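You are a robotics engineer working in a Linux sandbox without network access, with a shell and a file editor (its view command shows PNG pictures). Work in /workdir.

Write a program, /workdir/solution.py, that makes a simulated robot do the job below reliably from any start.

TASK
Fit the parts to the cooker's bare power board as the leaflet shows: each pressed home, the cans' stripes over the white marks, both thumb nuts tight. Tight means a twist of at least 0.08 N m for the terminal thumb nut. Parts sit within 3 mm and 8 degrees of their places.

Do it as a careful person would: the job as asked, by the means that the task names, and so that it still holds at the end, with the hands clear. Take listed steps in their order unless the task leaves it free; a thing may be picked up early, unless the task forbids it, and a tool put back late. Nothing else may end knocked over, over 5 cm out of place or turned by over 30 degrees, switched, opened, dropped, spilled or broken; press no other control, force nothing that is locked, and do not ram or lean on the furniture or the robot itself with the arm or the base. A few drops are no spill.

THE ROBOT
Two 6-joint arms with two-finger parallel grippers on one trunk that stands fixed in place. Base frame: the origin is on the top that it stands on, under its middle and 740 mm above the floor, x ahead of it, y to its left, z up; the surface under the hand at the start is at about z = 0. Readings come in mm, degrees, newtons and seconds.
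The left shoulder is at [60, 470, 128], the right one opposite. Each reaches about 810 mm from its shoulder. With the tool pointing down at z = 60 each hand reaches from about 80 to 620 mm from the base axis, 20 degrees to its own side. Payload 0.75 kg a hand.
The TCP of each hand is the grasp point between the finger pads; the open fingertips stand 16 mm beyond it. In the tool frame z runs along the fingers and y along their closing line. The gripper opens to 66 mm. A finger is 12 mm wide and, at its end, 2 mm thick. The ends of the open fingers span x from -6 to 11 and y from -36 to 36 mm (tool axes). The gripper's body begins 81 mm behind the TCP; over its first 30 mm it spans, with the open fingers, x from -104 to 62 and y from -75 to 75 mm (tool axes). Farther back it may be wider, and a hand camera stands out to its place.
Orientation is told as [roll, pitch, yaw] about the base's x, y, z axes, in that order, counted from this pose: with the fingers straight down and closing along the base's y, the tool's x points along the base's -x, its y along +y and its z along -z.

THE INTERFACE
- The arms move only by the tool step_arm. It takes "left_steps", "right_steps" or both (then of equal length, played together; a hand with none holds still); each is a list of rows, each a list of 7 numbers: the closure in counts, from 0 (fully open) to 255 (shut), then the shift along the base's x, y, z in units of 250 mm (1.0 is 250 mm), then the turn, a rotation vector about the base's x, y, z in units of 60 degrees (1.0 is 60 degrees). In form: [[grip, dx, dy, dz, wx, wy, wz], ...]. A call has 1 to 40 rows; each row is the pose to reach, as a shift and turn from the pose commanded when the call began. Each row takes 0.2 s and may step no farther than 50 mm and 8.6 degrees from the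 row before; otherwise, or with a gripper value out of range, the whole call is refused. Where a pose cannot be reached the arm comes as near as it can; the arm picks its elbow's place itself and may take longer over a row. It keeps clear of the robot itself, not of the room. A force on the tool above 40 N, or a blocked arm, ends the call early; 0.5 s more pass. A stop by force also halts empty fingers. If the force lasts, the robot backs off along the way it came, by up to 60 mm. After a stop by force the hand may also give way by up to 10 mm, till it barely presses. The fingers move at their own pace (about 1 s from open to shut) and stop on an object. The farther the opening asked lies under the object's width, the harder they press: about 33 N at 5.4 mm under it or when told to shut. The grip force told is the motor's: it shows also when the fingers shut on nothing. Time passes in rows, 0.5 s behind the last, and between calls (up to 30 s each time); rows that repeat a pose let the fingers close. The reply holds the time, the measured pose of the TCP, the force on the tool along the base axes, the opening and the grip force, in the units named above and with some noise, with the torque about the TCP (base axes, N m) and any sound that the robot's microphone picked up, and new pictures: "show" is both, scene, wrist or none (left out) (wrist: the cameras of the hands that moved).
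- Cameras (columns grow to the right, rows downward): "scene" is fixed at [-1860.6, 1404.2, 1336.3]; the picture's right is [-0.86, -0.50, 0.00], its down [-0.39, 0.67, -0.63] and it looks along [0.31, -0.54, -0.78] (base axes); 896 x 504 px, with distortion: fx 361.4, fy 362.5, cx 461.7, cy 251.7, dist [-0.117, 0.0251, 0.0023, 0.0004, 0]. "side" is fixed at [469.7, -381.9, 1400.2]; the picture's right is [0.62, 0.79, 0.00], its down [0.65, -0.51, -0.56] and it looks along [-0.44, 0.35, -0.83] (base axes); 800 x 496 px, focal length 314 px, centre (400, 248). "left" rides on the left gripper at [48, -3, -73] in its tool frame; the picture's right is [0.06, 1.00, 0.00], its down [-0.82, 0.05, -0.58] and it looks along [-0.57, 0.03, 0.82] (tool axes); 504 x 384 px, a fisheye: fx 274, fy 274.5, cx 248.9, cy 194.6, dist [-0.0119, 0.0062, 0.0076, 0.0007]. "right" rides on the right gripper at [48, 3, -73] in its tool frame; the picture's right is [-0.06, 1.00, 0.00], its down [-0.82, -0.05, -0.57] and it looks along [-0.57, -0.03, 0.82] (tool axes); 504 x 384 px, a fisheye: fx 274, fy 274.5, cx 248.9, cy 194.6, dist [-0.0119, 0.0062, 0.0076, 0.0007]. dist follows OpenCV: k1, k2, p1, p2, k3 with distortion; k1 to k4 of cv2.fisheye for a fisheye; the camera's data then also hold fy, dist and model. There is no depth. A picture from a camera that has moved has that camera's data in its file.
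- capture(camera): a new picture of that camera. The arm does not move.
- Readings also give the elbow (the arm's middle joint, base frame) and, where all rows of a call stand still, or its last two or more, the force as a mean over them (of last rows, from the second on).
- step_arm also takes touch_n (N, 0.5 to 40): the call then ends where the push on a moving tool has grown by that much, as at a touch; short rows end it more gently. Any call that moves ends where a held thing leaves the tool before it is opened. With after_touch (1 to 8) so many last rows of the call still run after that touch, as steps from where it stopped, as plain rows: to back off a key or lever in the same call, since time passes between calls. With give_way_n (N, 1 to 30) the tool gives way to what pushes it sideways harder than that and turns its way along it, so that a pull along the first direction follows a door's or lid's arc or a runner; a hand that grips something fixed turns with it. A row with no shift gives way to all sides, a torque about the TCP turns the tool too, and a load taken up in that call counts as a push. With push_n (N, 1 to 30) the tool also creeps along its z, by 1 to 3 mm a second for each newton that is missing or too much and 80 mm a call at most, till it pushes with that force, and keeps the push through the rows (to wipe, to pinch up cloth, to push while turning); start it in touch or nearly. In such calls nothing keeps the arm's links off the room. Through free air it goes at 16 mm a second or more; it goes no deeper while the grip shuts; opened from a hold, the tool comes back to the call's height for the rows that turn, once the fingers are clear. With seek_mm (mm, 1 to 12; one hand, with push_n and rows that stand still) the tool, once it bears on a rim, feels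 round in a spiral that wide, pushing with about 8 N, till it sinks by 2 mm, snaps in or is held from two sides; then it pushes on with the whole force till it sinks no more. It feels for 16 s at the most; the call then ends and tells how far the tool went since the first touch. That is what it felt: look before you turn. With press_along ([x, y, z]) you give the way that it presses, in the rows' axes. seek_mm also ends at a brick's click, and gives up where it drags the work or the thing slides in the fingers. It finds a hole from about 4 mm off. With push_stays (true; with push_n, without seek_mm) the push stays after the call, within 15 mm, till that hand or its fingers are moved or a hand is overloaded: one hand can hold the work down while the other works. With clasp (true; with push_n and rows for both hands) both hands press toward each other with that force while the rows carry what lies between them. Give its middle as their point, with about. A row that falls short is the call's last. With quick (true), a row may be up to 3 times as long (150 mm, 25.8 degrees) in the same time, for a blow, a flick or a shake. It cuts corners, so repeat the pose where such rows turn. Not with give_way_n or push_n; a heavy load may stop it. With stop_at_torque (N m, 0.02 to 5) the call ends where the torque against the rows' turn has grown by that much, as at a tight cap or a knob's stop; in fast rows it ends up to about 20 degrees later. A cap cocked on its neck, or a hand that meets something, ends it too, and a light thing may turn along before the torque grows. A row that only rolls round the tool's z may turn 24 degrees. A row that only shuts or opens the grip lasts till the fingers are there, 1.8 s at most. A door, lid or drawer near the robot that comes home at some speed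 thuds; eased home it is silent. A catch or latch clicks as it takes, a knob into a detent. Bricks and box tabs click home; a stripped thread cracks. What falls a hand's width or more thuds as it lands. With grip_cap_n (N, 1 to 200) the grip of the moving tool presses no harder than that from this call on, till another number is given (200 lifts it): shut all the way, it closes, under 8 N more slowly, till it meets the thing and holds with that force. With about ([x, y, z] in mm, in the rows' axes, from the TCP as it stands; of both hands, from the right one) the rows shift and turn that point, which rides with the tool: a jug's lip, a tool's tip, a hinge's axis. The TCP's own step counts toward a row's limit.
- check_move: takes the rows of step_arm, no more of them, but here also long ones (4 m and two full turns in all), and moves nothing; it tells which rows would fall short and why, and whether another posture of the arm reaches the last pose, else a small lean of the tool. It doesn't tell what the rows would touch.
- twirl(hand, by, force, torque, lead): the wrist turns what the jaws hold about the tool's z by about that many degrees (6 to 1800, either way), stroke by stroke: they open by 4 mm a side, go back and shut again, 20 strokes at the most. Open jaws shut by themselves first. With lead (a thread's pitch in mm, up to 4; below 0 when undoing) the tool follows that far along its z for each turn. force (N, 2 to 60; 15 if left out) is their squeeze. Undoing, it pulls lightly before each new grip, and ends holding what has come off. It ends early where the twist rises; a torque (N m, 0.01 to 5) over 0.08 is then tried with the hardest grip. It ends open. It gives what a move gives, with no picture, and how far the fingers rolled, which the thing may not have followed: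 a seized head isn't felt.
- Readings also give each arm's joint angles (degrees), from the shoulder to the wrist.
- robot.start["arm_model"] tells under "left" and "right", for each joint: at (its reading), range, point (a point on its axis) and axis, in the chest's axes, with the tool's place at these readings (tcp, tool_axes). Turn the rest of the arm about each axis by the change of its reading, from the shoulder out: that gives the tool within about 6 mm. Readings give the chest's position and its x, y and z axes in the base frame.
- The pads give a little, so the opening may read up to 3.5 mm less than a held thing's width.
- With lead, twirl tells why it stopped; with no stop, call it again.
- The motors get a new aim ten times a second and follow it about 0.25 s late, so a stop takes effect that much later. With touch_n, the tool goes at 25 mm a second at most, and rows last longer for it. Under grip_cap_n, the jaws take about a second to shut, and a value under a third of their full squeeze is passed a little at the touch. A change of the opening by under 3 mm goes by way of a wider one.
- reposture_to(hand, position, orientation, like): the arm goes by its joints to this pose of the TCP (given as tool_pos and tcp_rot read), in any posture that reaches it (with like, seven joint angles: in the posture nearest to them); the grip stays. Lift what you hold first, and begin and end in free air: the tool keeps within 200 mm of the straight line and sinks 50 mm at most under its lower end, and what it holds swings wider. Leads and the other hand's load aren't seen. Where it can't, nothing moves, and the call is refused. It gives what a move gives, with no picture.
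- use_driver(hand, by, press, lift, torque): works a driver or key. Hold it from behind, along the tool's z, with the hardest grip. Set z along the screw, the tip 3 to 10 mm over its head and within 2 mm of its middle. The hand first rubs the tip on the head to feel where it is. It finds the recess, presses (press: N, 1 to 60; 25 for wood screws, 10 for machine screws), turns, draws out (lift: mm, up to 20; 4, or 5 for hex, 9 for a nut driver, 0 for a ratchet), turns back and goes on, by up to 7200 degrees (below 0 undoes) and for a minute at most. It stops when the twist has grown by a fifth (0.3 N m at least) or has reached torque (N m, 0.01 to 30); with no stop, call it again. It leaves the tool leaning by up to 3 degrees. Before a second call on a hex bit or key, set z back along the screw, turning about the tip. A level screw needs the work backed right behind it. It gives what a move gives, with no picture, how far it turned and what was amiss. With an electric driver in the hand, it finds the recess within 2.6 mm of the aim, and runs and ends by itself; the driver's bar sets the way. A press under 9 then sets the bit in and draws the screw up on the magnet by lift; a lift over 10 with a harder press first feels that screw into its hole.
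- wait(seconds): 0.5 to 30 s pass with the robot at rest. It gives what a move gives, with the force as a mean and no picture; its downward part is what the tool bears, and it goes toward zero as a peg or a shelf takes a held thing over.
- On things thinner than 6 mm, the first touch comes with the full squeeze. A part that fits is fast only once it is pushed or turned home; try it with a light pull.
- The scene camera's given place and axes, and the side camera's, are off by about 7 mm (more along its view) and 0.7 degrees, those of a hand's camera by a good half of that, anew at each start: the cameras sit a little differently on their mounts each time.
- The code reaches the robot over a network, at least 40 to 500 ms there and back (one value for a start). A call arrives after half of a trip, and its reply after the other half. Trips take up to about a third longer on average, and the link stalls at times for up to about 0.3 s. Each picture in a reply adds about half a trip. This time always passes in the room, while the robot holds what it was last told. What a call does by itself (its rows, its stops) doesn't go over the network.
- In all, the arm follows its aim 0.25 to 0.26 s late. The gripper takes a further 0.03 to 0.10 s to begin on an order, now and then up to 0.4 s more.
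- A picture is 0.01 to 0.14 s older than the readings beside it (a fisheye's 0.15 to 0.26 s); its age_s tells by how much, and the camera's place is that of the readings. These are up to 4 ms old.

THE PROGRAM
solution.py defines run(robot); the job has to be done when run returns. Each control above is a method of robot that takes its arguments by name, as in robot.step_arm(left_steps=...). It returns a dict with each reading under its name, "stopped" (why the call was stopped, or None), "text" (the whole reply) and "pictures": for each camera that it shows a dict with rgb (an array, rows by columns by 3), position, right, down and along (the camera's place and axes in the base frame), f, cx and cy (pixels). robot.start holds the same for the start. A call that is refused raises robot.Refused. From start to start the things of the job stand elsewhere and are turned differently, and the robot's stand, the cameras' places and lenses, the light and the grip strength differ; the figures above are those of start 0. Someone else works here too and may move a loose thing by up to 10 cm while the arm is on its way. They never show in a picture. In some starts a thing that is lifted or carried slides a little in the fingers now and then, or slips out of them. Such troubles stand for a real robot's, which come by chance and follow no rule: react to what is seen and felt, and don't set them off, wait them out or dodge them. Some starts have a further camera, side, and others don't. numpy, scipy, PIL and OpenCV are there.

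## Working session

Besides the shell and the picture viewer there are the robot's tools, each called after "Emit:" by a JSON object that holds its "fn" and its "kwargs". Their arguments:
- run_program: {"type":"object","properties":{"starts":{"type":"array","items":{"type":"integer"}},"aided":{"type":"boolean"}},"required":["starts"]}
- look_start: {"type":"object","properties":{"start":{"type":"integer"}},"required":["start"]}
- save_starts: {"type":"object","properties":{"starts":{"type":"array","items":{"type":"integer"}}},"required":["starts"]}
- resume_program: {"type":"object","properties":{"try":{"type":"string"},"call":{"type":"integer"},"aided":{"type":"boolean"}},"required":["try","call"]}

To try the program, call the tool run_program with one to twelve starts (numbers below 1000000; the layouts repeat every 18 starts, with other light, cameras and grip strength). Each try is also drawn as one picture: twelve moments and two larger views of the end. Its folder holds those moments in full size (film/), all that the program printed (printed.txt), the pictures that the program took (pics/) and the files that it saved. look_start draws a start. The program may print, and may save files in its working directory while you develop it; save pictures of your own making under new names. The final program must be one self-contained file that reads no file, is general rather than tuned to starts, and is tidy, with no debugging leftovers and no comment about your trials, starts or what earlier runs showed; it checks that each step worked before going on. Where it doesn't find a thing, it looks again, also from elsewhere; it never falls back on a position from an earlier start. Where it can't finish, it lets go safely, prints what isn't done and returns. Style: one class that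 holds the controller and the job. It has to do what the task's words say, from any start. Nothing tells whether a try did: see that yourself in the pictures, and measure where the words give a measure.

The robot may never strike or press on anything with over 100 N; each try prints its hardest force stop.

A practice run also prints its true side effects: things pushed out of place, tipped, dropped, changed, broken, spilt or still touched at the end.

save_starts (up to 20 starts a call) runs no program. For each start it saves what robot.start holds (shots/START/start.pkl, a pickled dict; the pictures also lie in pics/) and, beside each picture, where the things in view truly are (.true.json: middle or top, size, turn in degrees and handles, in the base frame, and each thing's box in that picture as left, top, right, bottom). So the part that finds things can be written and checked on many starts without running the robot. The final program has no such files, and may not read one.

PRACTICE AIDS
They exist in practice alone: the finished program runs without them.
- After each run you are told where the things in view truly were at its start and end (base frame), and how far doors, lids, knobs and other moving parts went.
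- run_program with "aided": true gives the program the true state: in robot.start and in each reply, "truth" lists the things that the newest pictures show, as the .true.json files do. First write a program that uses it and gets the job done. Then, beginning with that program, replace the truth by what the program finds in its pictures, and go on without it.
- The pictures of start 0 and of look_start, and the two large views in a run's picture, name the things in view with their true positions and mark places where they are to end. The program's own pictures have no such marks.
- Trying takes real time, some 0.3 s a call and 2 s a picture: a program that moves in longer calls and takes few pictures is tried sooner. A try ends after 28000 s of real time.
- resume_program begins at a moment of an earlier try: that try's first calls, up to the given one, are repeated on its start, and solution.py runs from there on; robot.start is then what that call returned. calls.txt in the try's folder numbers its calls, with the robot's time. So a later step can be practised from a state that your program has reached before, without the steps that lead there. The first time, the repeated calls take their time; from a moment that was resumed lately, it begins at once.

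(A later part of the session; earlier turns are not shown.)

```bash
cd /workdir; cat src/35_parts.py src/40_grasps.py
```

```text
# --------------------------------------------------------- finding the parts

MAT_COLOUR = np.array([120, 150, 123])
GROUNDS = ('mat', 'wood', 'foam', 'board', 'slate')
IN_SHADE = 1 << PAINT['brown'] | 1 << PAINT['black']
SHADES = 40
SHADE_OF = np.round((np.sqrt(np.arange(256) + 20) - 20 ** 0.5) / (275 ** 0.5 - 20 ** 0.5) * (SHADES - 1)).astype(int)
ATTITUDES = Rotation.random(700, random_state=0).as_matrix()
HALF_TURNS = Rotation.create_group('D2').as_matrix()
SWIVELS = np.vstack([turn(axis, np.arange(30, 360, 30)) for axis in (X, Y, Z)])
ROLLS = np.vstack([turn(X, flip) @ turn(Z, np.arange(0, 360, 15)) for flip in (0, 180)])


def palette(gain):
    """For each colour, the log-likelihood of each paint, in a camera with this gain."""
    random, count, tables = np.random.default_rng(0), 30000, []
    for name, (colour, darkest, brightest, gloss) in PAINTS.items():
        shade = random.uniform(darkest, brightest, (count, 1))
        tint = np.exp(random.normal(0, 1, (count, 3)) * (0.015 + 0.05 * np.maximum(1 - shade, 0)))
        sheen = gloss * random.random((count, 1)) ** 2.5 * np.ones(3)
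        if name not in GROUNDS:
            sheen[::3] = random.choice([PAINTS[ground][0] for ground in GROUNDS[:3]], count // 3)
            sheen[::3] *= random.uniform(0.08, 0.35, (count // 3, 1))
        rgb = np.hypot(colour * shade * tint, sheen) * gain
        counts, _ = np.histogramdd(SHADE_OF[np.minimum(rgb, 255).astype(int)], [np.arange(SHADES + 1)] * 3)
        tables.append(np.log(ndimage.gaussian_filter(counts / count, 0.7, mode='nearest') + 3e-6))
    return np.float32(np.stack(tables, -1))


def on_patch(patch, points):
    seen = points @ patch.matrix[:, :3].T + patch.matrix[:, 3]
    return seen[..., :2] / seen[..., 2:]


def draw_hull(canvas, patch, points, value):
    pixels = on_patch(patch, points[(points - patch.eye) @ patch.axes[:, Z] > 15])
    if len(pixels) > 2:
        cv2.fillConvexPoly(canvas, cv2.convexHull(np.int32(pixels.round())), value)


def striped(image, period):
    """From 0 to 1: how strongly an image shows stripes that are at most so many pixels apart."""
    disc = cv2.getStructuringElement(cv2.MORPH_ELLIPSE, (2 * int(period / 2) + 1,) * 2)
    ripple = cv2.morphologyEx(image, cv2.MORPH_CLOSE, disc) - cv2.morphologyEx(image, cv2.MORPH_OPEN, disc)
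    return np.clip(cv2.morphologyEx(ripple, cv2.MORPH_OPEN, disc) / 4 - 0.15, 0, 1)


def patch_of(view, centre, reach, scenery, coarseness=1.0):
    """A flat picture of the surroundings of a point, and how much each paint stands out from the scenery in it."""
    eye = view.pose[:3, 3]
    along = unit(centre - eye)
    right = unit(np.cross(view.pose[:3, Y], along))
    patch = Record(eye=eye, axes=np.c_[right, np.cross(along, right), along], distance=norm(centre - eye))
    focal = view.lens.focal[0] / coarseness
    patch.step = patch.distance / focal
    half = int(reach / patch.step)
    patch.matrix = np.array([[focal, 0, half], [0, focal, half], [0, 0, 1]]) @ inverse(pose(patch.axes, eye))[:3]
    pixels = project(view, apply(pose(patch.axes, centre), grid((half, half), 1) * patch.step))
    rgb, patch.free = sample(view.rgb, pixels), sample(view.free, pixels)
    shades = SHADE_OF[rgb]
    patch.free[[0, -1]] = patch.free[:, [0, -1]] = 0
    patch.image = blur(shades, 0.6)
    expected = np.full(patch.free.shape, -1, np.int32)
    for thing in scenery:
        there, nearer = box_distance(apply(thing.into, [centre, centre - 10 * along]), thing.half)
        behind = nearer > there or thing.high[Z] < max(centre[Z], FOAM_Z + 3)
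        draw_hull(expected, patch, thing.corners, int(behind) * (thing.paints | IN_SHADE))
        draw_hull(expected, patch, thing.top, int(behind) * thing.paints)
    patch.free &= cv2.erode(np.uint8(expected != 0), np.ones((5, 5)))
    likely = view.arm.palette[shades[..., 0], shades[..., 1], shades[..., 2]].transpose(2, 0, 1)
    light = rgb.sum(2, np.float32)
    for paint in (PAINT[name] for name in GROUNDS[:3]):
        bare = (expected == 1 << paint) & (patch.free > 0) & (likely[paint] > -9)
        if bare.sum() > 50:
            likely[paint] -= np.clip((0.6 - light / np.median(light[bare])) / 0.05, 0, 4)
    slack = np.ones((2 * int(1.5 / patch.step + 1) + 1,) * 2)
    possible = np.array([cv2.dilate(np.uint8(expected >> paint & 1), slack) for paint in PAINT.values()])
    evidence = np.clip((likely - (likely - 4 + 4 * possible).max(0) - 0.15) / 3, -1, 1)
    metal, stripes = np.maximum(evidence[PAINT['metal']], -0.7) / 2, striped(patch.image[..., 1], 6 / patch.step)
    evidence[PAINT['metal']], evidence[PAINT['fins']] = metal - stripes / 2, (metal + stripes) / 2
    patch.evidence = evidence * patch.free
    return patch


def cover(patches, skin, poses):
    """For each pose, the area (mm2) in which a part so posed explains the colours better than the scenery does."""
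    total = 0
    telling = np.float32(np.clip(2 * poses[:, Z, :3] @ unit(skin.normals).T - 0.5, 0.1 + 0.9 * (skin.paints != PAINT['metal']), 1))
    for patch in patches:
        M, eyes = np.float32(patch.matrix @ poses), np.float32(apply(inverse(poses), [patch.eye])[:, 0])
        u, v, depth = (M[..., :3] @ skin.points.T + M[..., 3:]).swapaxes(0, 1)
        u, v = (np.clip(w / depth + 0.5, 0, len(patch.free) - 1).astype(np.int32) for w in (u, v))
        facing = np.maximum(eyes @ skin.normals.T - (skin.points * skin.normals).sum(1), 0)
        total += (telling * facing / (depth * depth * depth) * patch.evidence[skin.paints, v, u]).sum(1) * patch.distance ** 2
    return total / len(patches)


def centred(kind, R, middle):
    return pose(R, middle - R @ kind.middle)


def middle_of(kind, T):
    return apply(T, [kind.middle])[..., 0, :]


def rough_poses(patches, kind, middle, count):
    """Unlike poses near a point that explain the colours well, the best first, and their scores."""
    random = np.random.default_rng(0)

    def improve(poses, strides):
        for stride in strides:
            noise = random.normal(0, stride, (len(poses), 14, 6)) * (np.arange(14) > 0)[:, None]
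            R = spin(noise[..., 3:].reshape(-1, 3) * 70 / kind.radius).reshape(-1, 14, 3, 3) @ poses[:, None, :3, :3]
            trials = centred(kind, R, middle_of(kind, poses)[:, None] + noise[..., :3])
            scores = cover(patches, kind.skins[0], trials.reshape(-1, 4, 4)).reshape(-1, 14)
            poses = trials[range(len(poses)), scores.argmax(1)]
        order = np.argsort(-scores.max(1))
        return poses[order], scores.max(1)[order]

    for wanted, strides in ((4, (4, 4, 3, 2, 1.5)), (count, (2, 2, 1.5, 1.2, 1, 0.7, 0.5))):
        poses, chosen = centred(kind, ATTITUDES[:60 * wanted], middle), []
        scores = cover(patches, kind.skins[0], poses)
        for _ in range(wanted):
            chosen.append(poses[scores.argmax()])
            scores[(poses[:, :3, :3] * chosen[-1][:3, :3]).sum((1, 2)) > 2.6] = -np.inf
        poses, scores = improve(np.array(chosen), strides)
        middle = middle_of(kind, poses[0])
    return poses, scores


def strokes_seen(patch, kind, T):
    """Which strokes of a part's outline show in a patch."""
    outline = kind.outline
    sight = unit(apply(inverse(T), [patch.eye]) - outline.points)
    a, b = (outline.normals * sight[:, None]).sum(2).T
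    seen = (a * b < 0) | outline.sharp & (np.maximum(a, b) >= 0)
    origins = outline.points + 0.15 * unit(outline.normals.sum(1))
    seen[seen] = np.isinf(cast(kind.solids, origins[seen], sight[seen])[0])
    return np.flatnonzero(seen)


def trace(patch, kind, T, seen, reach):
    """Looks within reach (mm) to both sides of each stroke for its edge or wire."""
    points, wire = apply(T, kind.outline.points[seen]), kind.outline.wire[seen]
    pin = wire & (kind.outline.points[seen, Z] < 0)
    pixels, reach = on_patch(patch, points), max(reach, 1.3 * patch.step)
    ways = on_patch(patch, points + kind.outline.ways[seen] @ T[:3, :3].T) - pixels
    across = unit(ways)[:, ::-1] * (1, -1)
    steps = np.arange(-int(3 * reach / patch.step) - 6, int(3 * reach / patch.step) + 7) / 2
    profile = sample(patch.image, pixels[:, None] + across[:, None] * steps[:, None])
    before, after = profile[:, 5:-5] - profile[:, :-10], profile[:, 5:-5] - profile[:, 10:]
    ridge = np.maximum(norm(before + after) - norm(before - after), 0) / 2 * (pin[:, None] | (before[..., 1] > 0))
    strength = np.where(wire[:, None], ridge, norm(profile[:, 7:-3] - profile[:, 3:-7]))
    offsets = steps[6:-6] * patch.step
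    peak = (strength[:, 1:-1] >= strength[:, :-2]) & (strength[:, 1:-1] >= strength[:, 2:])
    merit = peak * (1 - 1 / (1 + (strength[:, 1:-1] / 2.2) ** 2)) * np.exp(-(offsets / reach) ** 2)
    index, best = np.arange(len(seen)), merit.argmax(1)
    nudge = np.clip(summit(*(strength[index, best + i] for i in range(3))), -0.5, 0.5)
    return Record(points=points, offsets=offsets[best] + nudge * patch.step / 2, merit=merit[index, best],
                  across=across, spots=pixels * patch.step, pin=pin,
                  lengths=norm(ways) * patch.step * sample(patch.free, pixels), whole=norm(ways).sum() * patch.step)


def refine(patches, kind, T, reaches=(2.5, 2.5, 1.5, 1.5, 0.8, 0.8), spread=(30,) * 3 + (90,) * 3, axes=EYE):
    """Moves a pose until the outline lies on the edges; spread tells how far it may be off, along and about axes."""
    moved = np.zeros(6)
    prior = np.kron(np.eye(2), axes) / np.square(spread) @ np.kron(np.eye(2), axes.T)
    for index, reach in enumerate(reaches):
        if index % 3 == 0:
            seen = [strokes_seen(patch, kind, T) for patch in patches]
        middle, A, b = middle_of(kind, T), prior + np.diag([1, 1, 1, 0.02, 0.02, 0.02]), -prior @ moved
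        for patch, strokes in zip(patches, seen):
            found = trace(patch, kind, T, strokes, reach)
            across = found.across @ patch.axes[:, :2].T
            J = np.hstack([across, np.radians(np.cross(found.points - middle, across))])
            weighted = J.T * found.lengths * found.merit
            A, b = A + weighted @ J, b + weighted @ found.offsets
        step = np.linalg.solve(A, b)
        T, moved = centred(kind, spin(step[3:]) @ T[:3, :3], middle + step[:3]), moved + step
    return T


def crowding(found):
    """For each stroke, how many lines of the outline run together there in the picture."""
    sideways, lengthwise = found.across @ found.spots.T, found.across @ (found.spots[:, ::-1] * (1, -1)).T
    apart = (sideways - sideways.diagonal()[:, None]) ** 2 + (lengthwise - lengthwise.diagonal()[:, None]) ** 2 / 16
    return np.maximum(np.exp(-apart) * (found.across @ found.across.T) ** 2 @ found.lengths / 7, 1)


def likeness(patches, kind, T):
    """A score for how well a pose explains the colours, the edges and the pins; and the share of its outline that is found."""
    found = [trace(patch, kind, T, strokes_seen(patch, kind, T), 0.8) for patch in patches]
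    lengths = np.concatenate([each.lengths / crowding(each) for each in found]) / len(patches)
    merit, pin = (np.concatenate([getattr(each, name) for each in found]) for name in ('merit', 'pin'))
    score = cover(patches, kind.skins[1], T[None])[0] / 4 + lengths @ np.where(pin, 5 * (merit - 0.15), merit - 0.3)
    return score, lengths @ merit / max(lengths.sum(), 0.5 * np.mean([each.whole for each in found]))


def in_foam(T):
    return T[Z, Z] > 0.97 and abs(T[Z, 3] - FOAM_Z) < 3.5


def unrest(kind, T, scenery):
    """A penalty for a pose in which a part floats, or sinks into the scenery."""
    points = kind.points[kind.points[:, Z] >= 0] if in_foam(T) else kind.points
    return 0 if kind.rests else 3 * np.clip(abs(distances(apply(T, points), scenery).min()) - 2, 0, 8)


def same_way(kind, A, B):
    """Whether two poses of a part differ by little more than its symmetry."""
    R = A[:3, :3].T @ B[:3, :3]
    return R[Z, Z] > 0.9 and (abs(R[X, X]) if kind.either_way else R[X, X]) > 0.9


def best_pose(patches, kind, starts, penalty=lambda T: 0):
    """The pose that fits best, sought from some starts; its score; and its lead over all unlike poses."""
    def ranked(poses):
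        return sorted(((T, likeness(patches, kind, T)[0] - penalty(T)) for T in poses), key=lambda fit: -fit[1])

    def twins(T, turns):
        return centred(kind, T[:3, :3] @ turns, middle_of(kind, T))

    def polished(poses):
        rough = ranked(refine(patches, kind, T, (3, 2, 1.2)) for T in poses)
        return ranked(refine(patches, kind, T) for T, _ in rough[:6])

    random, fits, scores = np.random.default_rng(0), polished(starts), [-np.inf] * 2
    while fits[0][1] > scores[-2] + 2 and len(scores) < 9:
        T, score = fits[0]
        scores.append(score)
        trials = twins(T, np.vstack([random.choice(SWIVELS, 16, False), spin(random.normal(0, 150 / kind.radius, (20, 3)))]))
        trials[:, :3, 3] += random.normal(0, 1, (len(trials), 3)) * random.uniform(0, 3, (len(trials), 1))
        alike = ranked(twins(T, ROLLS if kind.round else HALF_TURNS))[:4]
        fits = sorted(fits + polished(trials) + polished(twin for twin, _ in alike), key=lambda fit: -fit[1])
    alike = ranked(twins(fits[0][0], ROLLS if kind.round else HALF_TURNS))
    T, score = alike[0]
    return T, score, score - max(s for other, s in fits + alike if not same_way(kind, T, other))


def plan_view(views, points, scenery):
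    """For each paint, how much it stands out at some points in the views, the steep views counting most."""
    total, weights = 0, 0.02
    for view in views:
        centre = on_level(view, view.lens.centre * (1, 0.8), BOARD_Z + 5)
        patch = patch_of(view, centre, 1.2 * norm(centre - view.pose[:3, 3]), scenery, 2)
        sight = unit(points - patch.eye)
        ahead = sight @ patch.axes[:, Z] > 0.4
        pixels = np.where(ahead[..., None], on_patch(patch, points), 0)
        weight = sample(patch.free, pixels) * sight[..., Z] ** 6
        total += weight * np.array([sample(np.maximum(evidence, 0), pixels) for evidence in patch.evidence])
        weights += weight
    return total / weights


def best_views(views, spot, count):
    """The views that show a spot best."""
    def merit(view):
        around = spot + grid((12, 12), 6)
        return sample(view.free, project(view, around)).mean() ** 2 / norm(view.pose[:3, 3] - spot)
    return [view for view in sorted(views, key=merit, reverse=True)[:count] if merit(view) > 0.0005]


def find_leaflet(views, plank):
    """The pose of the leaflet's front edge: where, behind the plank, no view shows the mat."""
    points, mat = apply(plank @ shift(y=220), grid((400, 90), 1)), -0.01
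    for view in views:
        shades = SHADE_OF[view.rgb]
        seen = np.float32(view.arm.palette[shades[..., 0], shades[..., 1], shades[..., 2]].argmax(2) == PAINT['mat'])
        mat = np.maximum(mat, sample(cv2.medianBlur(seen, 5) * view.free, project(view, points)))
    wanted = np.ones((50, 451), np.float32)
    wanted[15:, 15:-15] = -0.5
    fits = []
    for yaw in np.arange(-6, 6.5, 0.5):
        turned = cv2.warpAffine(mat, cv2.getRotationMatrix2D((400, 90), yaw, 1), mat.shape[::-1], borderMode=cv2.BORDER_REPLICATE)
        _, score, _, (x, y) = cv2.minMaxLoc(cv2.matchTemplate(turned, wanted, cv2.TM_CCORR))
        fits.append((score, plank @ pose(turn(Z, yaw), (0, 220, 0)) @ shift(x - 175, y - 79)))
    return max(fits, key=lambda fit: fit[0])[1]


# -------------------------------------------------------------------- grasps

HAND_OVER_COST = 10.0
MEETINGS = np.vstack([pose(Rotation.random(2500, random_state=1).as_matrix(), p)
                      for p in product((200, 270), (-90, 0, 90), (160, 210))])


def hand_distance(points, opening):
    """How far points, given in a tool's frame, lie outside that hand."""
    x, y, z = np.moveaxis(points, -1, 0)
    x0, x1, y0, y1 = (np.interp(z, FINGER[::-1, 0], FINGER[::-1, i]) for i in range(1, 5))
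    beyond_pad = abs(y) - opening / 2
    outside = np.stack([np.maximum(x0 - x, x - x1), np.maximum(y0 - beyond_pad, beyond_pad - y1), abs(z + 30) - 46], -1)
    nearest = norm(np.maximum(outside, 0)) + np.minimum(outside.max(-1), 0)
    behind = z < -40
    for low, high in HAND_BODY:
        outside = box_distance(points[behind] - np.add(low, high) / 2, np.subtract(high, low) / 2) - 5
        nearest[behind] = np.minimum(nearest[behind], outside)
    return nearest


def grasps_of(kind):
    """All grasps of a kind of part: the tool's pose in the part's frame, the width, and whether it is a square one."""
    found = []
    for each in kind.grips:
        for yaw, tilt in product({None: range(0, 360, 15), X: (90, 270)}.get(each.axis, (0, 180)), range(0, 360, 15)):
            R = turn(X, 90 * (each.axis == Z)) @ turn(Z, yaw) @ turn(Y, tilt) @ DOWN
            found += [(pose(R, pad - R @ PAD), each.width, yaw % 45 == 0 and tilt % 45 == 0, 0) for pad in each.pads]
    grasps = np.rec.fromrecords(found, [('pose', float, (4, 4)), ('width', float), ('square', bool), ('cost', float)])
    room = hand_distance(apply(inverse(grasps.pose), kind.points), grasps.width[:, None] + 1).min(1)
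    return grasps[room > 0]


def cheapest(grasps, costs, count):
    """The grasps of least cost, with their costs; those much like a cheaper one come last."""
    grasps = grasps[np.isfinite(costs)].copy()
    grasps.cost = costs[np.isfinite(costs)]
    chosen, handicap = [], grasps.cost.copy()
    for _ in range(min(count, len(grasps))):
        chosen.append(handicap.argmin())
        handicap += 0.7 * ((grasps.pose[:, :3, :3] * grasps.pose[chosen[-1], :3, :3]).sum((1, 2)) > 2.8)
        handicap[chosen[-1]] = np.inf
    return grasps[chosen]


def tightness(room, least, ample):
    """The cost of having only so much room."""
    return np.where(room > least, 8 * np.clip((ample - room) / (ample - least), 0, 1) ** 2, np.inf)


def tilt_of(tools):
    """How many degrees the fingers point off straight down."""
    return np.degrees(np.arccos(np.clip(-tools[..., Z, Z], -1, 1)))


def room_to_grip(tools, openings, blocks):
    """The room that an open hand has at tool poses and on its last stretch towards them."""
    room = np.full(len(tools), FAR)
    for opening, back in product(np.unique(openings), (0, 3, 8, 20, 35)):
        these = (openings == opening) & (room > -2)
        room[these] = np.minimum(room[these], clearance(tools[these] @ shift(z=-back), hand_shape(opening), blocks))
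    return room


def posture_costs(arm, tools, lift):
    """The cost of reaching tool poses, the stretch before them and the one above them."""
    q = backward(arm, np.array([tools, tools @ shift(z=-35), shift(z=lift) @ tools]))
    reached = within_limits(q, 2).all(0) & (abs(q - q[0]).max((0, 2)) < 35)
    return np.where(reached, 2 * ~within_limits(q, 10).all(0) + (q[0, :, 3] / 60) ** 2 + 2 * (q[0, :, 2] > 152), np.inf)


def hand_over_costs(givers, takers):
    """For each pair of grasps of one part, the cost of passing it from the first to the second."""
    between = (inverse(givers.pose)[:, None] @ takers.pose).reshape(-1, 4, 4)
    widths = np.array(list(product(givers.width, takers.width))).reshape(-1, 2)
    room = np.where(between[:, Z, Z] < 0.15, FAR, -1.0)
    for back, stride, (moving, T) in product((0, 12), (5, 1), ((1, between), (0, inverse(between)))):
        for width in np.unique(widths[:, moving]):
            these = np.flatnonzero((widths[:, moving] == width) & (room > 0.3))
            points = np.vstack([BODY_POINTS[::4], finger_points(width + 6)[:, :, (0, 1, 6, 7)].reshape(-1, 3)]
                               + [finger_points(width)[:, :4].reshape(-1, 3)] * (back == 0))
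            gaps = hand_distance(apply(T[these], points[::stride] - (0, 0, back)), widths[these, 1 - moving, None])
            room[these] = np.minimum(room[these], gaps.min(1))
    costs = HAND_OVER_COST + tightness(room, 0.3, 4) + 4 * np.maximum(-between[:, Z, Z] - 0.6, 0)
    return costs.reshape(len(givers), len(takers))
```

```bash
cd /workdir; cat src/50_control.py
```

```text
# ------------------------------------------------------------------- the job

ERROR_SPREAD = np.r_[[2.0] * 6, [4.0] * 3, [0.3] * 3, 0.03, 0.03, 0.15, 0.15]
DROOP = np.array([0, 0.195, 0.1, 0.5, 0.5, 0])
FRICTION = np.array([0.1, 1.0, 0.35, 0.15, 0.12, 0.18])
LIFTS = [np.array([0, -a, -b, 0, 0, 0]) for a, b in ((0, 0), (4, 0), (10, 0), (2, 14), (20, 0), (12, 22), (32, 0))]


def true_joints(arm, q, errors):
    """Where the joints are when they read q: offsets, and sag under the arm's weight."""
    return q + errors[:6] + weight_torques(arm, q) * np.r_[0, errors[12:], 0]


def camera_mount(arm, errors):
    return pose(spin(errors[9:12]) @ arm.mount[:3, :3], arm.mount[:3, 3] + errors[6:9])


class BoardFitter:
    """Controls the two arms and fits the parts with them."""

    def __init__(self, robot):
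        self.robot = robot
        self.reply = robot.start
        self.arms = [self.new_arm('left', 1), self.new_arm('right', -1)]
        self.board = self.plank = self.leaflet = None
        self.parts = [Record(kind=kind, place=shift(*place, kind.seat), pose=None, holder=None, fitted=False, mistakes=[],
                             bounds=(kind.low, kind.high)) for kind in KINDS.values() for place in kind.places]
        self.sightings = []

    def new_arm(self, name, side):
        picture = self.reply['pictures'][name]
        chest = np.round(self.reply['chest position'])
        arm = Record(name=name, side=side, sense=np.array([-side, 1, 1, -side, 1, -side]),
                     shoulder=chest + (60, side * 470, 0), errors=np.zeros(16), aim=None, grip=0, held=None, palette=None,
                     lens=Record(focal=np.array([picture['f'], picture['fy']]), dist=picture['dist'],
                                 centre=np.array([picture['cx'], picture['cy']])))
        axes = np.array([picture['right'], picture['down'], picture['along']]).T
        arm.mount = pose(spin(spin_vector(self.read_pose(arm)[:3, :3].T @ axes)), (48, -3 * side, -73))
        return arm

    def other(self, arm):
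        return self.arms[arm is self.arms[0]]

    # ---- readings

    def read(self, arm, name):
        return np.array(self.reply[f'{arm.name}_{name}'], float)

    def read_joints(self, arm):
        return np.delete(self.read(arm, 'joint angles'), 2)

    def read_pose(self, arm):
        R = Rotation.from_euler('xyz', self.read(arm, 'tcp_rot'), degrees=True).as_matrix()
        return pose(R @ DOWN, self.read(arm, 'tool_pos'))

    def fine_joints(self, arm):
        """The joints' readings, with their rounding undone by the reading of the tool's pose."""
        q, read = self.read_joints(arm), self.read_pose(arm)
        T = forward(arm, q)
        J = jacobian(arm, q, T[:3, 3])
        miss = np.r_[read[:3, 3] - T[:3, 3], spin_vector(read[:3, :3] @ T[:3, :3].T)]
        weight = np.array([0.15, 0.15, 0.15, 1, 1, 1])
        return q + np.linalg.solve(J.T * weight @ J + np.eye(6), J.T * weight @ miss)

    def joints(self, arm):
        return true_joints(arm, self.fine_joints(arm), arm.errors)

    def tool(self, arm):
        return forward(arm, self.joints(arm))

    # ---- motion

    def call(self, control, **arguments):
        self.reply = getattr(self.robot, control)(**arguments)
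        return self.reply

    def to_reading(self, arm, q):
        return 2 * q - true_joints(arm, q, arm.errors)

    def resync(self, arm, aim=None):
        """Commands a posture outright, after which the commanded pose is known again."""
        arm.aim = self.fine_joints(arm) if aim is None else aim
        T = forward(arm, arm.aim)
        angles = Rotation.from_matrix(T[:3, :3] @ DOWN).as_euler('xyz', degrees=True)
        return self.call('reposture_to', hand=arm.name, position=T[:3, 3].tolist(), orientation=angles.tolist(),
                         like=np.insert(arm.aim, 2, 0).tolist())

    def play(self, arm, aims, pace=45, show='none', **options):
        """Commands postures in turn, at pace mm a row.  Tells whether the arm went all the way."""
        path = [arm.aim]
        for aim in aims:
            trial = forward(arm, np.linspace(path[-1], aim, 9))
            stride = norm(np.diff(trial[:, :3, 3], axis=0)).max() / pace
            swing = norm(spin_vector(trial[1:, :3, :3] @ trial[:-1, :3, :3].swapaxes(1, 2))).max() / 8
            path += list(np.linspace(path[-1], aim, int(8 * max(stride, swing)) + 2)[1:])
        for first in range(1, len(path), 20):
            piece = np.array(path[first:first + 20])
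            start, poses = forward(arm, arm.aim), forward(arm, piece)
            rows = np.c_[np.full(len(piece), arm.grip), (poses[:, :3, 3] - start[:3, 3]) / 250,
                         spin_vector(poses[:, :3, :3] @ start[:3, :3].T) / 60]
            self.call('step_arm', **{f'{arm.name}_steps': rows.tolist()},
                      show=show if first + 20 >= len(path) else 'none', **options)
            arm.aim = piece[-1]
            if self.reply['stopped'] or 'out of reach' in self.reply['text']:
                for each in self.arms:
                    self.resync(each, self.rest_aim(each, self.joints(each)))
                return False
        return True

    def rest_aim(self, arm, q):
        """The command under which the arm rests at the true posture q, with no friction at work."""
        return self.to_reading(arm, q) - DROOP * weight_torques(arm, q)

    def move(self, arm, path, rest=True, **options):
        """Follows true postures, leading each joint by its friction."""
        path = np.vstack([self.joints(arm), path])
        aims = list(self.rest_aim(arm, path[1:]) + FRICTION * np.clip(np.diff(path, axis=0) / 0.15, -1, 1))
        return self.play(arm, aims + [aims[-1], aims[-1], self.rest_aim(arm, path[-1])] * rest, **options)

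    def settle(self, arm, q, tolerance=0.6, weights=(1, 1, 0.5)):
        """Works the joints through their friction until the fingertips rest where q has them."""
        J = jacobian(arm, q, apply(forward(arm, q), [(0, 0, 22)])[0]) * np.r_[weights, 0.5, 0.5, 0.5][:, None]
        rest, learnt = self.rest_aim(arm, q), np.zeros((2, 6))
        for attempt in range(8):
            miss = q - self.joints(arm)
            if norm(J @ miss) < tolerance + 0.12 * attempt:
                return True
            effect = norm(J.T) * abs(miss)
            way, active = (miss > 0).astype(int), effect > 0.45 * effect.max()
            push = rest + active * (np.sign(miss) * FRICTION + learnt[way, range(6)])
            if not self.play(arm, [push, push, push, rest]):
                break
            learnt[way, range(6)] += 0.6 * active * (q - self.joints(arm))
            learnt = np.clip(learnt, -0.5, 0.5)
        return False

    def set_opening(self, arm, opening, **options):
        arm.grip = int(np.clip(round(255 * (1 - opening / 66)), 0, 255))
        self.play(arm, [arm.aim], **options)
        return float(self.read(arm, 'opening'))

    def scenery(self, *ignored):
        """The bench and all that is known to stand on it."""
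        base = np.eye(4)
        blocks = [block(base, (-300, -750, -99), (750, 750, 0), 'mat')]
        blocks += [block(base, (-300, y, 0), (750, y + 150, 750)) for y in (-765, 615)]
        blocks += [block(base, (-50, -50, 0), (50, 50, 45)), block(base, (-25, -25, 0), (25, 25, 900))]
        blocks += [block(base, a.shoulder + (-200, -106, -130), a.shoulder + (106, 106, -106)) for a in self.arms]
        blocks += [block(base, a.shoulder + (-70, -70, -130), a.shoulder + (70, 70, 40)) for a in self.arms]
        if self.board is None:
            return blocks + [block(base, (0, -420, 0), (520, 420, 90)), block(base, (480, -750, 0), (750, 750, 750))]
        if self.leaflet is None:
            return blocks + [block(self.board, (-420, -220, 0), (420, 220, 65)), *back_blocks(self.board, self.board @ shift(y=185), 310)]
        blocks += back_blocks(self.plank, self.leaflet, 212) + plank_blocks(self.plank) + board_blocks(self.board)
        return blocks + [block(part.pose, *part.bounds, *part.kind.paints) for part in self.parts
                         if part.pose is not None and not part.holder and not any(part is other for other in ignored)]

    def obstacles(self, arm, *ignored):
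        """What the arm's hand has to keep clear of."""
        other = self.other(arm)
        blocks = self.scenery(*ignored) + hand_blocks(self.tool(other), self.read(other, 'opening'))
        if other.held and not any(other.held is part for part in ignored):
            blocks.append(block(self.tool(other) @ other.held.in_hand, other.held.kind.low, other.held.kind.high))
        return blocks

    def shape(self, arm, opening=None):
        part = arm.held
        load = apply(part.in_hand, box_points(part.kind.low, part.kind.high, 10)) if part else ()
        return hand_shape(self.read(arm, 'opening') if opening is None else opening, load)

    def route(self, arm, q):
        """Postures that lead to q over whatever is in the way; None if there is no such way."""
        start, shape, blocks = self.joints(arm), self.shape(arm), self.obstacles(arm)
        ends = forward(arm, np.array([start, q]))
        room_at_ends, best = clearance(ends, shape, blocks), (-12, None)
        for lifts in sorted(product(LIFTS, LIFTS), key=lambda lifts: np.abs(lifts).sum()):
            corners = [start, start + lifts[0], q + lifts[1], q]
            path = np.vstack([np.linspace(a, b, 1 + int(abs((b - a) / (2, 2, 2, 4, 4, 8)).max()))
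                              for a, b in zip(corners, corners[1:])])
            if within_limits(path, -8).all():
                tools = forward(arm, path)
                gone = norm(tools[:, None, :3, 3] - ends[:, :3, 3])
                wanted, room = np.minimum(20, (room_at_ends - 2 + gone / 5).min(1)), clearance(tools, shape, blocks)
                if (room - wanted).min() > best[0] and (room > np.minimum(wanted, 6)).all():
                    best = (room - wanted).min(), [b for a, b in zip(corners, corners[1:]) if (a != b).any()]
                if best[0] > 0:
                    break
        return best[1]

    def travel(self, arm, q, **options):
        """Goes to a posture through free air.  Tells whether it got there."""
        path = self.route(arm, q)
        return path is not None and self.move(arm, path, **options)

    def park(self, arm):
        q = backward(arm, pose(turn(Z, -10 * arm.side) @ DOWN, arm.shoulder + (275, -50 * arm.side, 80)))
        if abs(q - self.joints(arm))[:5].max() > 5:
            self.travel(arm, np.r_[q[:5], self.joints(arm)[5] / 2])

    def slide(self, arm, tool, **options):
        """Moves the tool in a straight line."""
        return self.move(arm, self.line(arm, self.joints(arm), tool), **options)

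    def line(self, arm, q, tool):
        """Postures along a straight line from the posture q to a tool pose, as far as the arm reaches."""
        start = forward(arm, q)
        way, swing = tool[:3, 3] - start[:3, 3], spin_vector(tool[:3, :3] @ start[:3, :3].T)
        shares = np.linspace(0, 1, 2 + int(norm(way) / 15))[:, None]
        path = backward(arm, pose(spin(swing * shares) @ start[:3, :3], start[:3, 3] + way * shares))
        count = np.cumprod(within_limits(path[1:], -4) & (abs(np.diff(path, axis=0)).max(1) < 30)).sum()
        return path[1:1 + count] if count else q[None]

    # ---- seeing

    def viewpoints(self, arm, R, target, distance, ahead=15, aside=0):
        """Tool poses, turned as R, from which the camera has a target so many degrees off the fingers' line."""
        ray = (turn(Y, -ahead) @ turn(X, aside))[:, Z]
        return pose(R, target - R @ (ray * distance + arm.mount[:3, 3]))

    def look_from(self, arm, tools, room=12):
        """Takes a picture from the first of some tool poses that the arm can take."""
        q = backward(arm, tools)
        good = within_limits(q) & (q[:, 2] > 25) & (clearance(tools, self.shape(arm), self.obstacles(arm)) > room)
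        if good.any() and self.travel(arm, q[good.argmax()], show='wrist'):
            return self.view(arm)
        return None

    def calibrate(self, arm):
        """Looks at the board from many sides, to learn where it and the arm truly are."""
        self.park(self.other(arm))
        for x, y in ((260, 0), (200, 60), (320, -60), (320, 60), (200, -60), (260, 140), (260, -140), (380, 0)):
            spot = np.array([x, y, BOARD_Z]) if self.board is None else apply(self.board, [(-y, x - 260, BOARD_Z)])[0]
            view = self.look_from(arm, self.viewpoints(arm, turn(X, -arm.side * np.arange(10, 50, 10)) @ DOWN, spot, 220))
            if view and self.sight_board(view):
                break
        else:
            raise RuntimeError('the board was not found')
        for roll, pitch, lean in ((30, -10, 15), (0, 0, -10), (-70, -10, 20), (-125, -20, -5), (-40, -35, -20),
                                  (40, -35, 25), (130, -15, -10), (80, 12, -25), (20, 5, 25), (-50, 5, -25), (-110, 0, 0)):
            spot = apply(self.board, [(-15 * arm.side, -5, BOARD_Z)])[0]
            R = (turn(Z, bearing(spot - arm.shoulder)) @ turn(Y, pitch - np.arange(0, 30, 5))
                 @ turn(X, lean * arm.side) @ turn(Z, roll * arm.side) @ DOWN)
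            view = self.look_from(arm, np.vstack([self.viewpoints(arm, R, spot, d) for d in (150, 170, 190, 220)]), 25)
            if view:
                self.sight_board(view)
        if sum(s.arm is arm for s in self.sightings) < 7:
            raise RuntimeError(f'the {arm.name} camera does not make out the board')

    def view(self, arm):
        """The picture that the arm's camera shows now."""
        if arm.name not in self.reply['pictures']:
            self.play(arm, [arm.aim], show='wrist')
        view = Record(arm=arm, rgb=self.reply['pictures'][arm.name]['rgb'], lens=arm.lens, q=self.fine_joints(arm),
                      mount=camera_mount(arm, arm.errors))
        view.pose = self.tool(arm) @ view.mount
        view.free = free_pixels(view, self.read(arm, 'opening'))
        return view

    def sight_board(self, view):
        """Finds the board's marks in a picture and improves the calibration by them."""
        if self.board is None:
            ahead = on_level(view, view.lens.centre * (1, 0.55), BOARD_Z) * (1, 1, 0)
            guesses = board_guesses(view, pose(turn(Z, -90), ahead), 110, 30)
        elif sum(s.arm is view.arm for s in self.sightings) < 4:
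            guesses = board_guesses(view, self.board, 70, 14)
        else:
            guesses = [self.board]
        marks, pixels, board = max((find_landmarks(view, T, (5, 3, 1.5)) for T in guesses), key=lambda m: len(m[0]))
        if len(marks) < (10 if len(guesses) > 1 else 7):
            return False
        if self.board is None:
            self.board = board
        self.sightings.append(Record(arm=view.arm, q=view.q, marks=marks, pixels=pixels))
        self.adjust()
        return True

    def adjust(self):
        """Fits the board's pose and both arms' errors to all sightings of the marks."""
        groups = []
        for arm in self.arms:
            own = [s for s in self.sightings if s.arm is arm]
            groups.append(own and Record(
                q=np.array([s.q for s in own]), index=np.repeat(range(len(own)), [len(s.marks) for s in own]),
                marks=np.vstack([s.marks for s in own]), pixels=np.vstack([s.pixels for s in own])))

        def misfit(x):
            board, errors = pose(turn(Z, x[3]), x[:3]), x[4:].reshape(2, -1)
            terms = [x[:4] / (1e3, 1e3, 0.5, 1e3), (errors / ERROR_SPREAD).ravel()]
            for arm, group, error in zip(self.arms, groups, errors):
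                if group:
                    cameras = forward(arm, true_joints(arm, group.q, error)) @ camera_mount(arm, error)
                    points = apply((inverse(cameras) @ board)[group.index], group.marks[:, None])[:, 0]
                    terms.append((to_pixels(arm.lens, points) - group.pixels).ravel() / 0.5)
            return np.concatenate(terms)

        x = np.r_[self.board[:3, 3], bearing(self.board[:, X]), self.arms[0].errors, self.arms[1].errors]
        x = least_squares(misfit, x, 4)
        self.board = pose(turn(Z, x[3]), x[:3])
        self.arms[0].errors, self.arms[1].errors = x[4:].reshape(2, -1)
        return np.sqrt(np.mean(misfit(x)[len(x):] ** 2)) * 0.5


    def survey_views(self, arm):
        """Pictures of the arm's half of the bench."""
        self.park(self.other(arm))
        views = []
        for x, y in ((90, 290), (90, 110), (260, 90), (420, 90), (270, 260), (430, 280), (440, 450), (280, 450)):
            spot = np.array([x, y * arm.side, 10])
            R = turn(Z, bearing(spot - arm.shoulder)) @ turn(Y, np.arange(15, -50, -8)) @ DOWN
            views.append(self.look_from(arm, self.viewpoints(arm, R, spot, 240)))
        return [view for view in views if view]

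    def close_views(self, arm, target, radius, ignore=None, azimuths=(-60, 180, 60), slant=30):
        """Pictures of a spot from several sides."""
        self.park(self.other(arm))
        heading, blocks = bearing(target - arm.shoulder), self.obstacles(arm)
        pitch, lean, roll = np.array(list(product((40, 25, 10, -5, -20, -35), (-25, 0, 25), (-60, 0, 60)))).T
        R = turn(Z, heading) @ turn(Y, pitch) @ turn(X, lean) @ turn(Z, roll) @ DOWN
        framings = [(16, 0)] + [(10, -28), (10, 28), (28, 0)] * bool(radius < 30)
        tools = np.vstack([self.viewpoints(arm, R, target, distance + 1.3 * radius, *framing)
                           for framing in framings for distance in (100, 130, 180)])
        q = backward(arm, tools)
        good = within_limits(q, 3) & (q[:, 2] > 25) & (q[:, 4] > 15)
        good[good] = clearance(tools[good], self.shape(arm), blocks) > 12
        q, sight = q[good], apply(tools[good], [arm.mount[:3, 3]])[:, 0] - target
        ray = target + unit(sight)[:, None] * np.arange(radius + 4, 100, 5)[:, None]
        hidden = np.maximum(10 - distances(ray, self.obstacles(arm, ignore)).min(1), 0)
        views = []
        for azimuth in azimuths if good.any() else ():
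            wanted = (turn(Z, heading + azimuth) @ turn(Y, slant))[:, Z]
            cost = (60 * norm(unit(sight) - wanted) + norm(sight) / 6 + 2 * hidden
                    + abs(q - self.joints(arm)).max(1) / 12)
            if self.travel(arm, q[cost.argmin()], show='wrist'):
                views.append(self.view(arm))
        return views
```

```bash
cd /workdir; cat src/55_search.py src/58_plan.py; cd dev; cat build.py dbg.py t_plan.py fake.py
```

```text
    # ---- finding parts

    def take_stock(self, views):
        """Learns the cameras' colours from the mat, and where the leaflet and the parts lie."""
        self.plank = self.board
        around = grid((340, 170), 10).reshape(-1, 3)
        around = apply(self.plank, around[(abs(around[:, :2]) > (320, 155)).any(1)])
        for arm in self.arms:
            seen = np.vstack([sample(np.dstack([view.rgb, view.free]), project(view, around))
                              for view in views if view.arm is arm])
            arm.palette = palette(np.median(seen[seen[:, 3] > 0, :3], 0) / MAT_COLOUR)
        self.leaflet = find_leaflet(views, self.plank)
        self.spot_parts(self.parts, views)

    def ground(self, points):
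        """The points of the bench, plank, foam or board that lie under the given ones."""
        points = points * (1.0, 1.0, 0.0)
        for b in plank_blocks(self.plank)[:3] + board_blocks(self.board)[:2]:
            points[(abs(apply(b.into, points)) < b.half)[..., :2].all(-1), Z] = b.high[Z]
        return points

    def spot_parts(self, parts, views):
        """Sets the rough poses of parts from pictures of the bench, the most striking parts first."""
        for part in parts:
            part.pose = None
        points = self.ground(grid((310, 540), 3) + (270, 0, 0)) + np.array([7, 14, 22])[:, None, None, None] * EYE[Z]
        plan = plan_view(views, points, self.scenery())
        for part in sorted(parts, key=lambda part: SEARCH_ORDER.index(part.kind.name)):
            kind, scenery, best = part.kind, self.scenery(), 0.5
            free = distances(points, scenery + part.mistakes).min(0) > 1
            maps = np.array([blur(level, kind.radius / 9) - 0.8 * blur(level, kind.radius / 3)
                             for level in plan[PAINT[kind.paints[0]]] * free]) * free
            peaks = (maps == ndimage.maximum_filter(maps, 9)) & (maps > max(0.2 * maps.max(), 0.015))
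            rests = [spot for spot in apply(self.plank, np.reshape(kind.rests, (-1, 3))) if not part.mistakes
                     and all(other.pose is None or norm(other.pose[:3, 3] - spot) > 12 for other in self.parts)]
            for spot in rests or points[peaks][np.argsort(-maps[peaks])[:8]]:
                patches = [patch_of(view, spot, kind.radius + 22, scenery) for view in best_views(views, spot, 4)]
                for T in self.starts(kind, patches, spot) if len(patches) > 1 else ():
                    T = refine(patches, kind, T)
                    score, share = likeness(patches, kind, T)
                    merit = (score - 2 * unrest(kind, T, scenery)) * max(share - 0.2, 0) * (3 if in_foam(T) else 1)
                    if merit > best:
                        self.note(kind.name, spot, score, share, len(patches), T)
                        best, part.pose = merit, T

    def starts(self, kind, patches, spot):
        """Poses from which to fit a part near a spot: those that suit the colours, and standing ones."""
        poses = [*rough_poses(patches, kind, spot, 10)[0], centred(kind, self.plank[:3, :3], spot)]
        for z in {0, -kind.low[Z]}:
            standing = pose(self.plank[:3, :3], self.ground(spot + grid((12, 12), 1.5).reshape(-1, 3)) + (0, 0, z))
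            poses.append(standing[cover(patches, kind.skins[0], standing).argmax()])
        return poses

    def note(self, *facts):
        pass

    # ---- planning

    def pick_costs(self, arm, part, grasps):
        """The cost of picking a part up where it lies with each grasp."""
        tools = part.pose @ grasps.pose
        costs = np.where(tilt_of(tools) < 65, posture_costs(arm, tools, 35) + (tilt_of(tools) / 30) ** 2, np.inf)
        fit = np.isfinite(costs)
        room = room_to_grip(tools[fit], grasps.width[fit] + 5, self.scenery(part))
        costs[fit] += tightness(room, 0, 3) + norm(apply(grasps.pose[fit], [PAD])[:, 0] - part.kind.middle) / 12
        for failed in part.failures:
            costs += 6 * ((tools[:, :3, :3] * failed[:3, :3]).sum((1, 2)) > 2.8)
        return costs

    def fitting_costs(self, arm, part, grasps):
        """The places that suit a part, and for each of them the cost of fitting it there with each grasp."""
        kind = part.kind
        yaws = range(0, 360, 30 if kind.name == 'nut' else 180 if kind.either_way else 360)
        places = self.board @ part.place @ pose(turn(Z, np.array(yaws)))
        tools = (places[:, None] @ grasps.pose).reshape(-1, 4, 4)
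        costs = np.where(tilt_of(tools) < 65, posture_costs(arm, tools, 30) + (tilt_of(tools) / 20) ** 2, np.inf)
        fit, widths = np.isfinite(costs), np.tile(grasps.width, len(places))
        costs[fit] += tightness(room_to_grip(tools[fit], widths[fit] + 3, self.scenery(part)), -0.5, 2.5)
        pads = apply(grasps.pose, [PAD])[:, 0]
        return places, costs.reshape(len(places), -1) + norm(pads[:, :2]) / 3 + abs(pads[:, Z] - 0.7 * kind.high[Z]) / 20

    def plan(self, part, holds):
        """The cheapest chain of arms and grasps from one of the holds (arm, grasps) to the part's place."""
        grasps, chains = grasps_of(part.kind), []
        finals = {arm.name: self.fitting_costs(arm, part, grasps)[1].min(0) for arm in self.arms}
        for passes, (arm, firsts) in product(range(3), holds):
            if not len(firsts) or chains and chains[0].cost < firsts.cost.min() + passes * HAND_OVER_COST:
                continue
            arms = [arm, self.other(arm), arm][:passes + 1]
            if passes == 0:
                stages, costs = [firsts], firsts.cost + self.fitting_costs(arm, part, firsts)[1].min(0)
            else:
                count = 90 if passes == 1 else 30
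                stages = [cheapest(firsts, firsts.cost, count), cheapest(grasps, finals[arms[-1].name], count)]
                stages[1:1] = [grasps[grasps.square]] * (passes - 1)
                costs = stages[0].cost
                for givers, takers in zip(stages, stages[1:]):
                    costs = costs[..., None] + hand_over_costs(givers, takers) + takers.cost
            for _ in range(6 if costs.size else 0):
                best = np.unravel_index(costs.argmin(), costs.shape)
                chain = Record(cost=costs[best], arms=arms, grasps=[stage[i] for stage, i in zip(stages, best)])
                if np.isfinite(chain.cost) and all(len(self.meetings(giver, inverse(a.pose) @ b.pose))
                                                   for giver, a, b in zip(arms, chain.grasps, chain.grasps[1:])):
                    chains = sorted(chains + [chain], key=lambda chain: chain.cost)
                    break
                costs[best] = np.inf
        return chains[0] if chains else None

    def meetings(self, giver, between):
        """Poses of a tool, the best first, at which the other tool can take the given pose in its frame."""
        taker, tools = self.other(giver), MEETINGS[MEETINGS[:, Z, Z] < 0.3]
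        for arm, offset in ((giver, np.eye(4)), (taker, between), (giver, shift(z=-40)), (taker, between @ shift(z=-60))):
            tools = tools[within_limits(backward(arm, tools @ offset), 10)]
        postures, costs = [backward(giver, tools), backward(taker, tools @ between)], 0
        for arm, q in zip((giver, taker), postures):
            along = forward(arm, q)[:, :3, Z]
            costs += (q[:, 3] / 50) ** 2 + (q[:, 5] / 150) ** 4 + ((q[:, 4] - 60) / 45) ** 2 + np.maximum(q[:, 2] - 120, 0) / 15
            costs += 4 * np.maximum(along[:, Y] * arm.side, 0) + 3 * np.maximum(along[:, Z], 0)
        costs += (tools @ between @ taker.mount)[:, Z, Z]
        forearms = [apply(links(arm, q)[2], np.outer((0, 100, 200, 300), EYE[X])) for arm, q in zip((giver, taker), postures)]
        apart = norm(forearms[0][:, None] - forearms[1][:, :, None]).min((1, 2)) > 170
        tools, blocks = tools[apart][np.argsort(costs[apart])[:40]], self.scenery()
        room = clearance(np.array([tools, tools @ between, tools @ between @ shift(z=-60)]), hand_shape(66), blocks)
        return tools[room.min(0) > 20]

import glob,sys
src=''.join(open(f).read() for f in sorted(glob.glob('/workdir/src/[0-9]*.py')))
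open('/workdir/dev/full.py','w').write(src)
if len(sys.argv)>1:
    if sys.argv[1]!='final': src+='\n\n'+''.join(open(f'/workdir/dev/{n}.py').read()+'\n' for n in ['dbg']+sys.argv[1:])
    open('/workdir/solution.py','w').write(src)
import pickle, time, sys, os, traceback
np.set_printoptions(suppress=True, linewidth=220, precision=2)
cv2.setNumThreads(1)


class Dbg(BoardFitter):
    def __init__(self, robot):
        self.f = open('log.txt', 'w'); self.pk = open('log.pkl', 'wb'); self.n = 0; self.nv = 0; self.tag = ''
        self.t0 = time.time()
        super().__init__(robot)
        self.dump('start', robot.start)

    def dump(self, kind, x):
        pickle.dump((kind, self.tag, x), self.pk); self.pk.flush()

    def log(self, *a):
        print(*a, file=self.f); self.f.flush()

    def call(self, control, **k):
        o = super().call(control, **k); self.n += 1
        h = k.get('hand') or ('right' if 'right_steps' in k else 'left' if 'left_steps' in k else self.__dict__.get('lasth', 'left')); self.lasth = h
        extra = [l for l in o['text'].split('\n') if not l.startswith(('left_', 'right_', 'chest', 'clock', 'left joints', 'right joints', 'stops so far', 'truth'))]
        opts = {a: (np.round(b, 2) if not isinstance(b, str) else b) for a, b in k.items() if a not in ('left_steps', 'right_steps', 'hand', 'show', 'like', 'position', 'orientation')}
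        who = '/'.join(f.name for f in traceback.extract_stack()[-5:-1] if f.name not in ('run', 'play', 'call', 'send', 'main'))
        self.log('  #%d %.0fs %s %s' % (self.n, o['clock'], h[0], who), o[h + '_tool_pos'], o[h + '_tcp_rot'], 'F', o[h + '_wrist_force'], 'op', o[h + '_opening'], o[h + '_grip_force'], ' '.join(f'{a}={b}' for a, b in opts.items()), ' | '.join(extra))
        self.dump('call', (control, k, {a: b for a, b in o.items() if a != 'pictures'}))
        return o

    def play(self, arm, aims, *a, **k):
        q0, a0 = self.fine_joints(arm), arm.aim
        ok = super().play(arm, aims, *a, **k)
        self.dump('play', Record(h=arm.name, q0=q0, a0=a0, aims=np.array(aims), q=self.fine_joints(arm), ok=ok, t=self.reply['clock'], F=self.read(arm, 'wrist_force')))
        return ok

    def view(self, arm, *a, **k):
        v = super().view(arm, *a, **k); v.id = self.nv; self.nv += 1
        v.tools = [self.tool(a) for a in self.arms]; v.openings = [float(self.read(a, 'opening')) for a in self.arms]; v.board = self.board
        v.truth = self.reply.get('truth')
        d = dict(v.__dict__); d['arm'] = Record(**{a: b for a, b in arm.__dict__.items() if a in ('name', 'side', 'errors', 'mount', 'shoulder', 'sense', 'lens')})
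        d['free'] = np.packbits(d['free'] > 0)
        self.dump('view', d); self.log('  view', v.id, arm.name, self.tag)
        return v
from ld import *
st,SC=pickle.load(open('scenes.pkl','rb'))
for s in eval(sys.argv[1]):
    F=BoardFitter(Record(start=st)); F.board=F.plank=SC[s].board; F.leaflet=SC[s].leaflet; t0=time.time(); line=''
    for p,T in zip(F.parts,SC[s].poses): p.pose=T
    for p in F.parts:
        if len(sys.argv)<3 or p.kind.name in sys.argv[2].split(','):
            g=grasps_of(p.kind); H=[(a,cheapest(g,F.pick_costs(a,p,g),400)) for a in F.arms]; c=F.plan(p,H)
            nm=''.join(w[:2] for w in p.kind.name.split())
            if c is None: line+=' %s:NONE%s'%(nm,[len(h[1]) for h in H])
            else: line+=' %s:%s%.0f'%(nm,''.join(a.name[0].upper() for a in c.arms),c.cost)+('(%.0f/%.0f)'%(tilt_of(p.pose@c.grasps[0].pose),tilt_of(c.grasps[-1].pose)) if tilt_of(c.grasps[-1].pose)>20 else '')
        p.pose=F.board@p.place; p.fitted=True
    print(s,'%.0fs'%(time.time()-t0),line,flush=True)
from pv import *
def fake(s,cls=BoardFitter):
    B,M,T,V=setup(s)
    st=load(rn(s),['start'])[0][2]; F=cls(Record(start=st)); F.board=B
    for a in F.arms:
        a.errors=[v for v in V if v.arm.name==a.name][0].arm.errors
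        for v in V:
            if v.arm.name==a.name: v.arm=a
    return F,M,T,V
```

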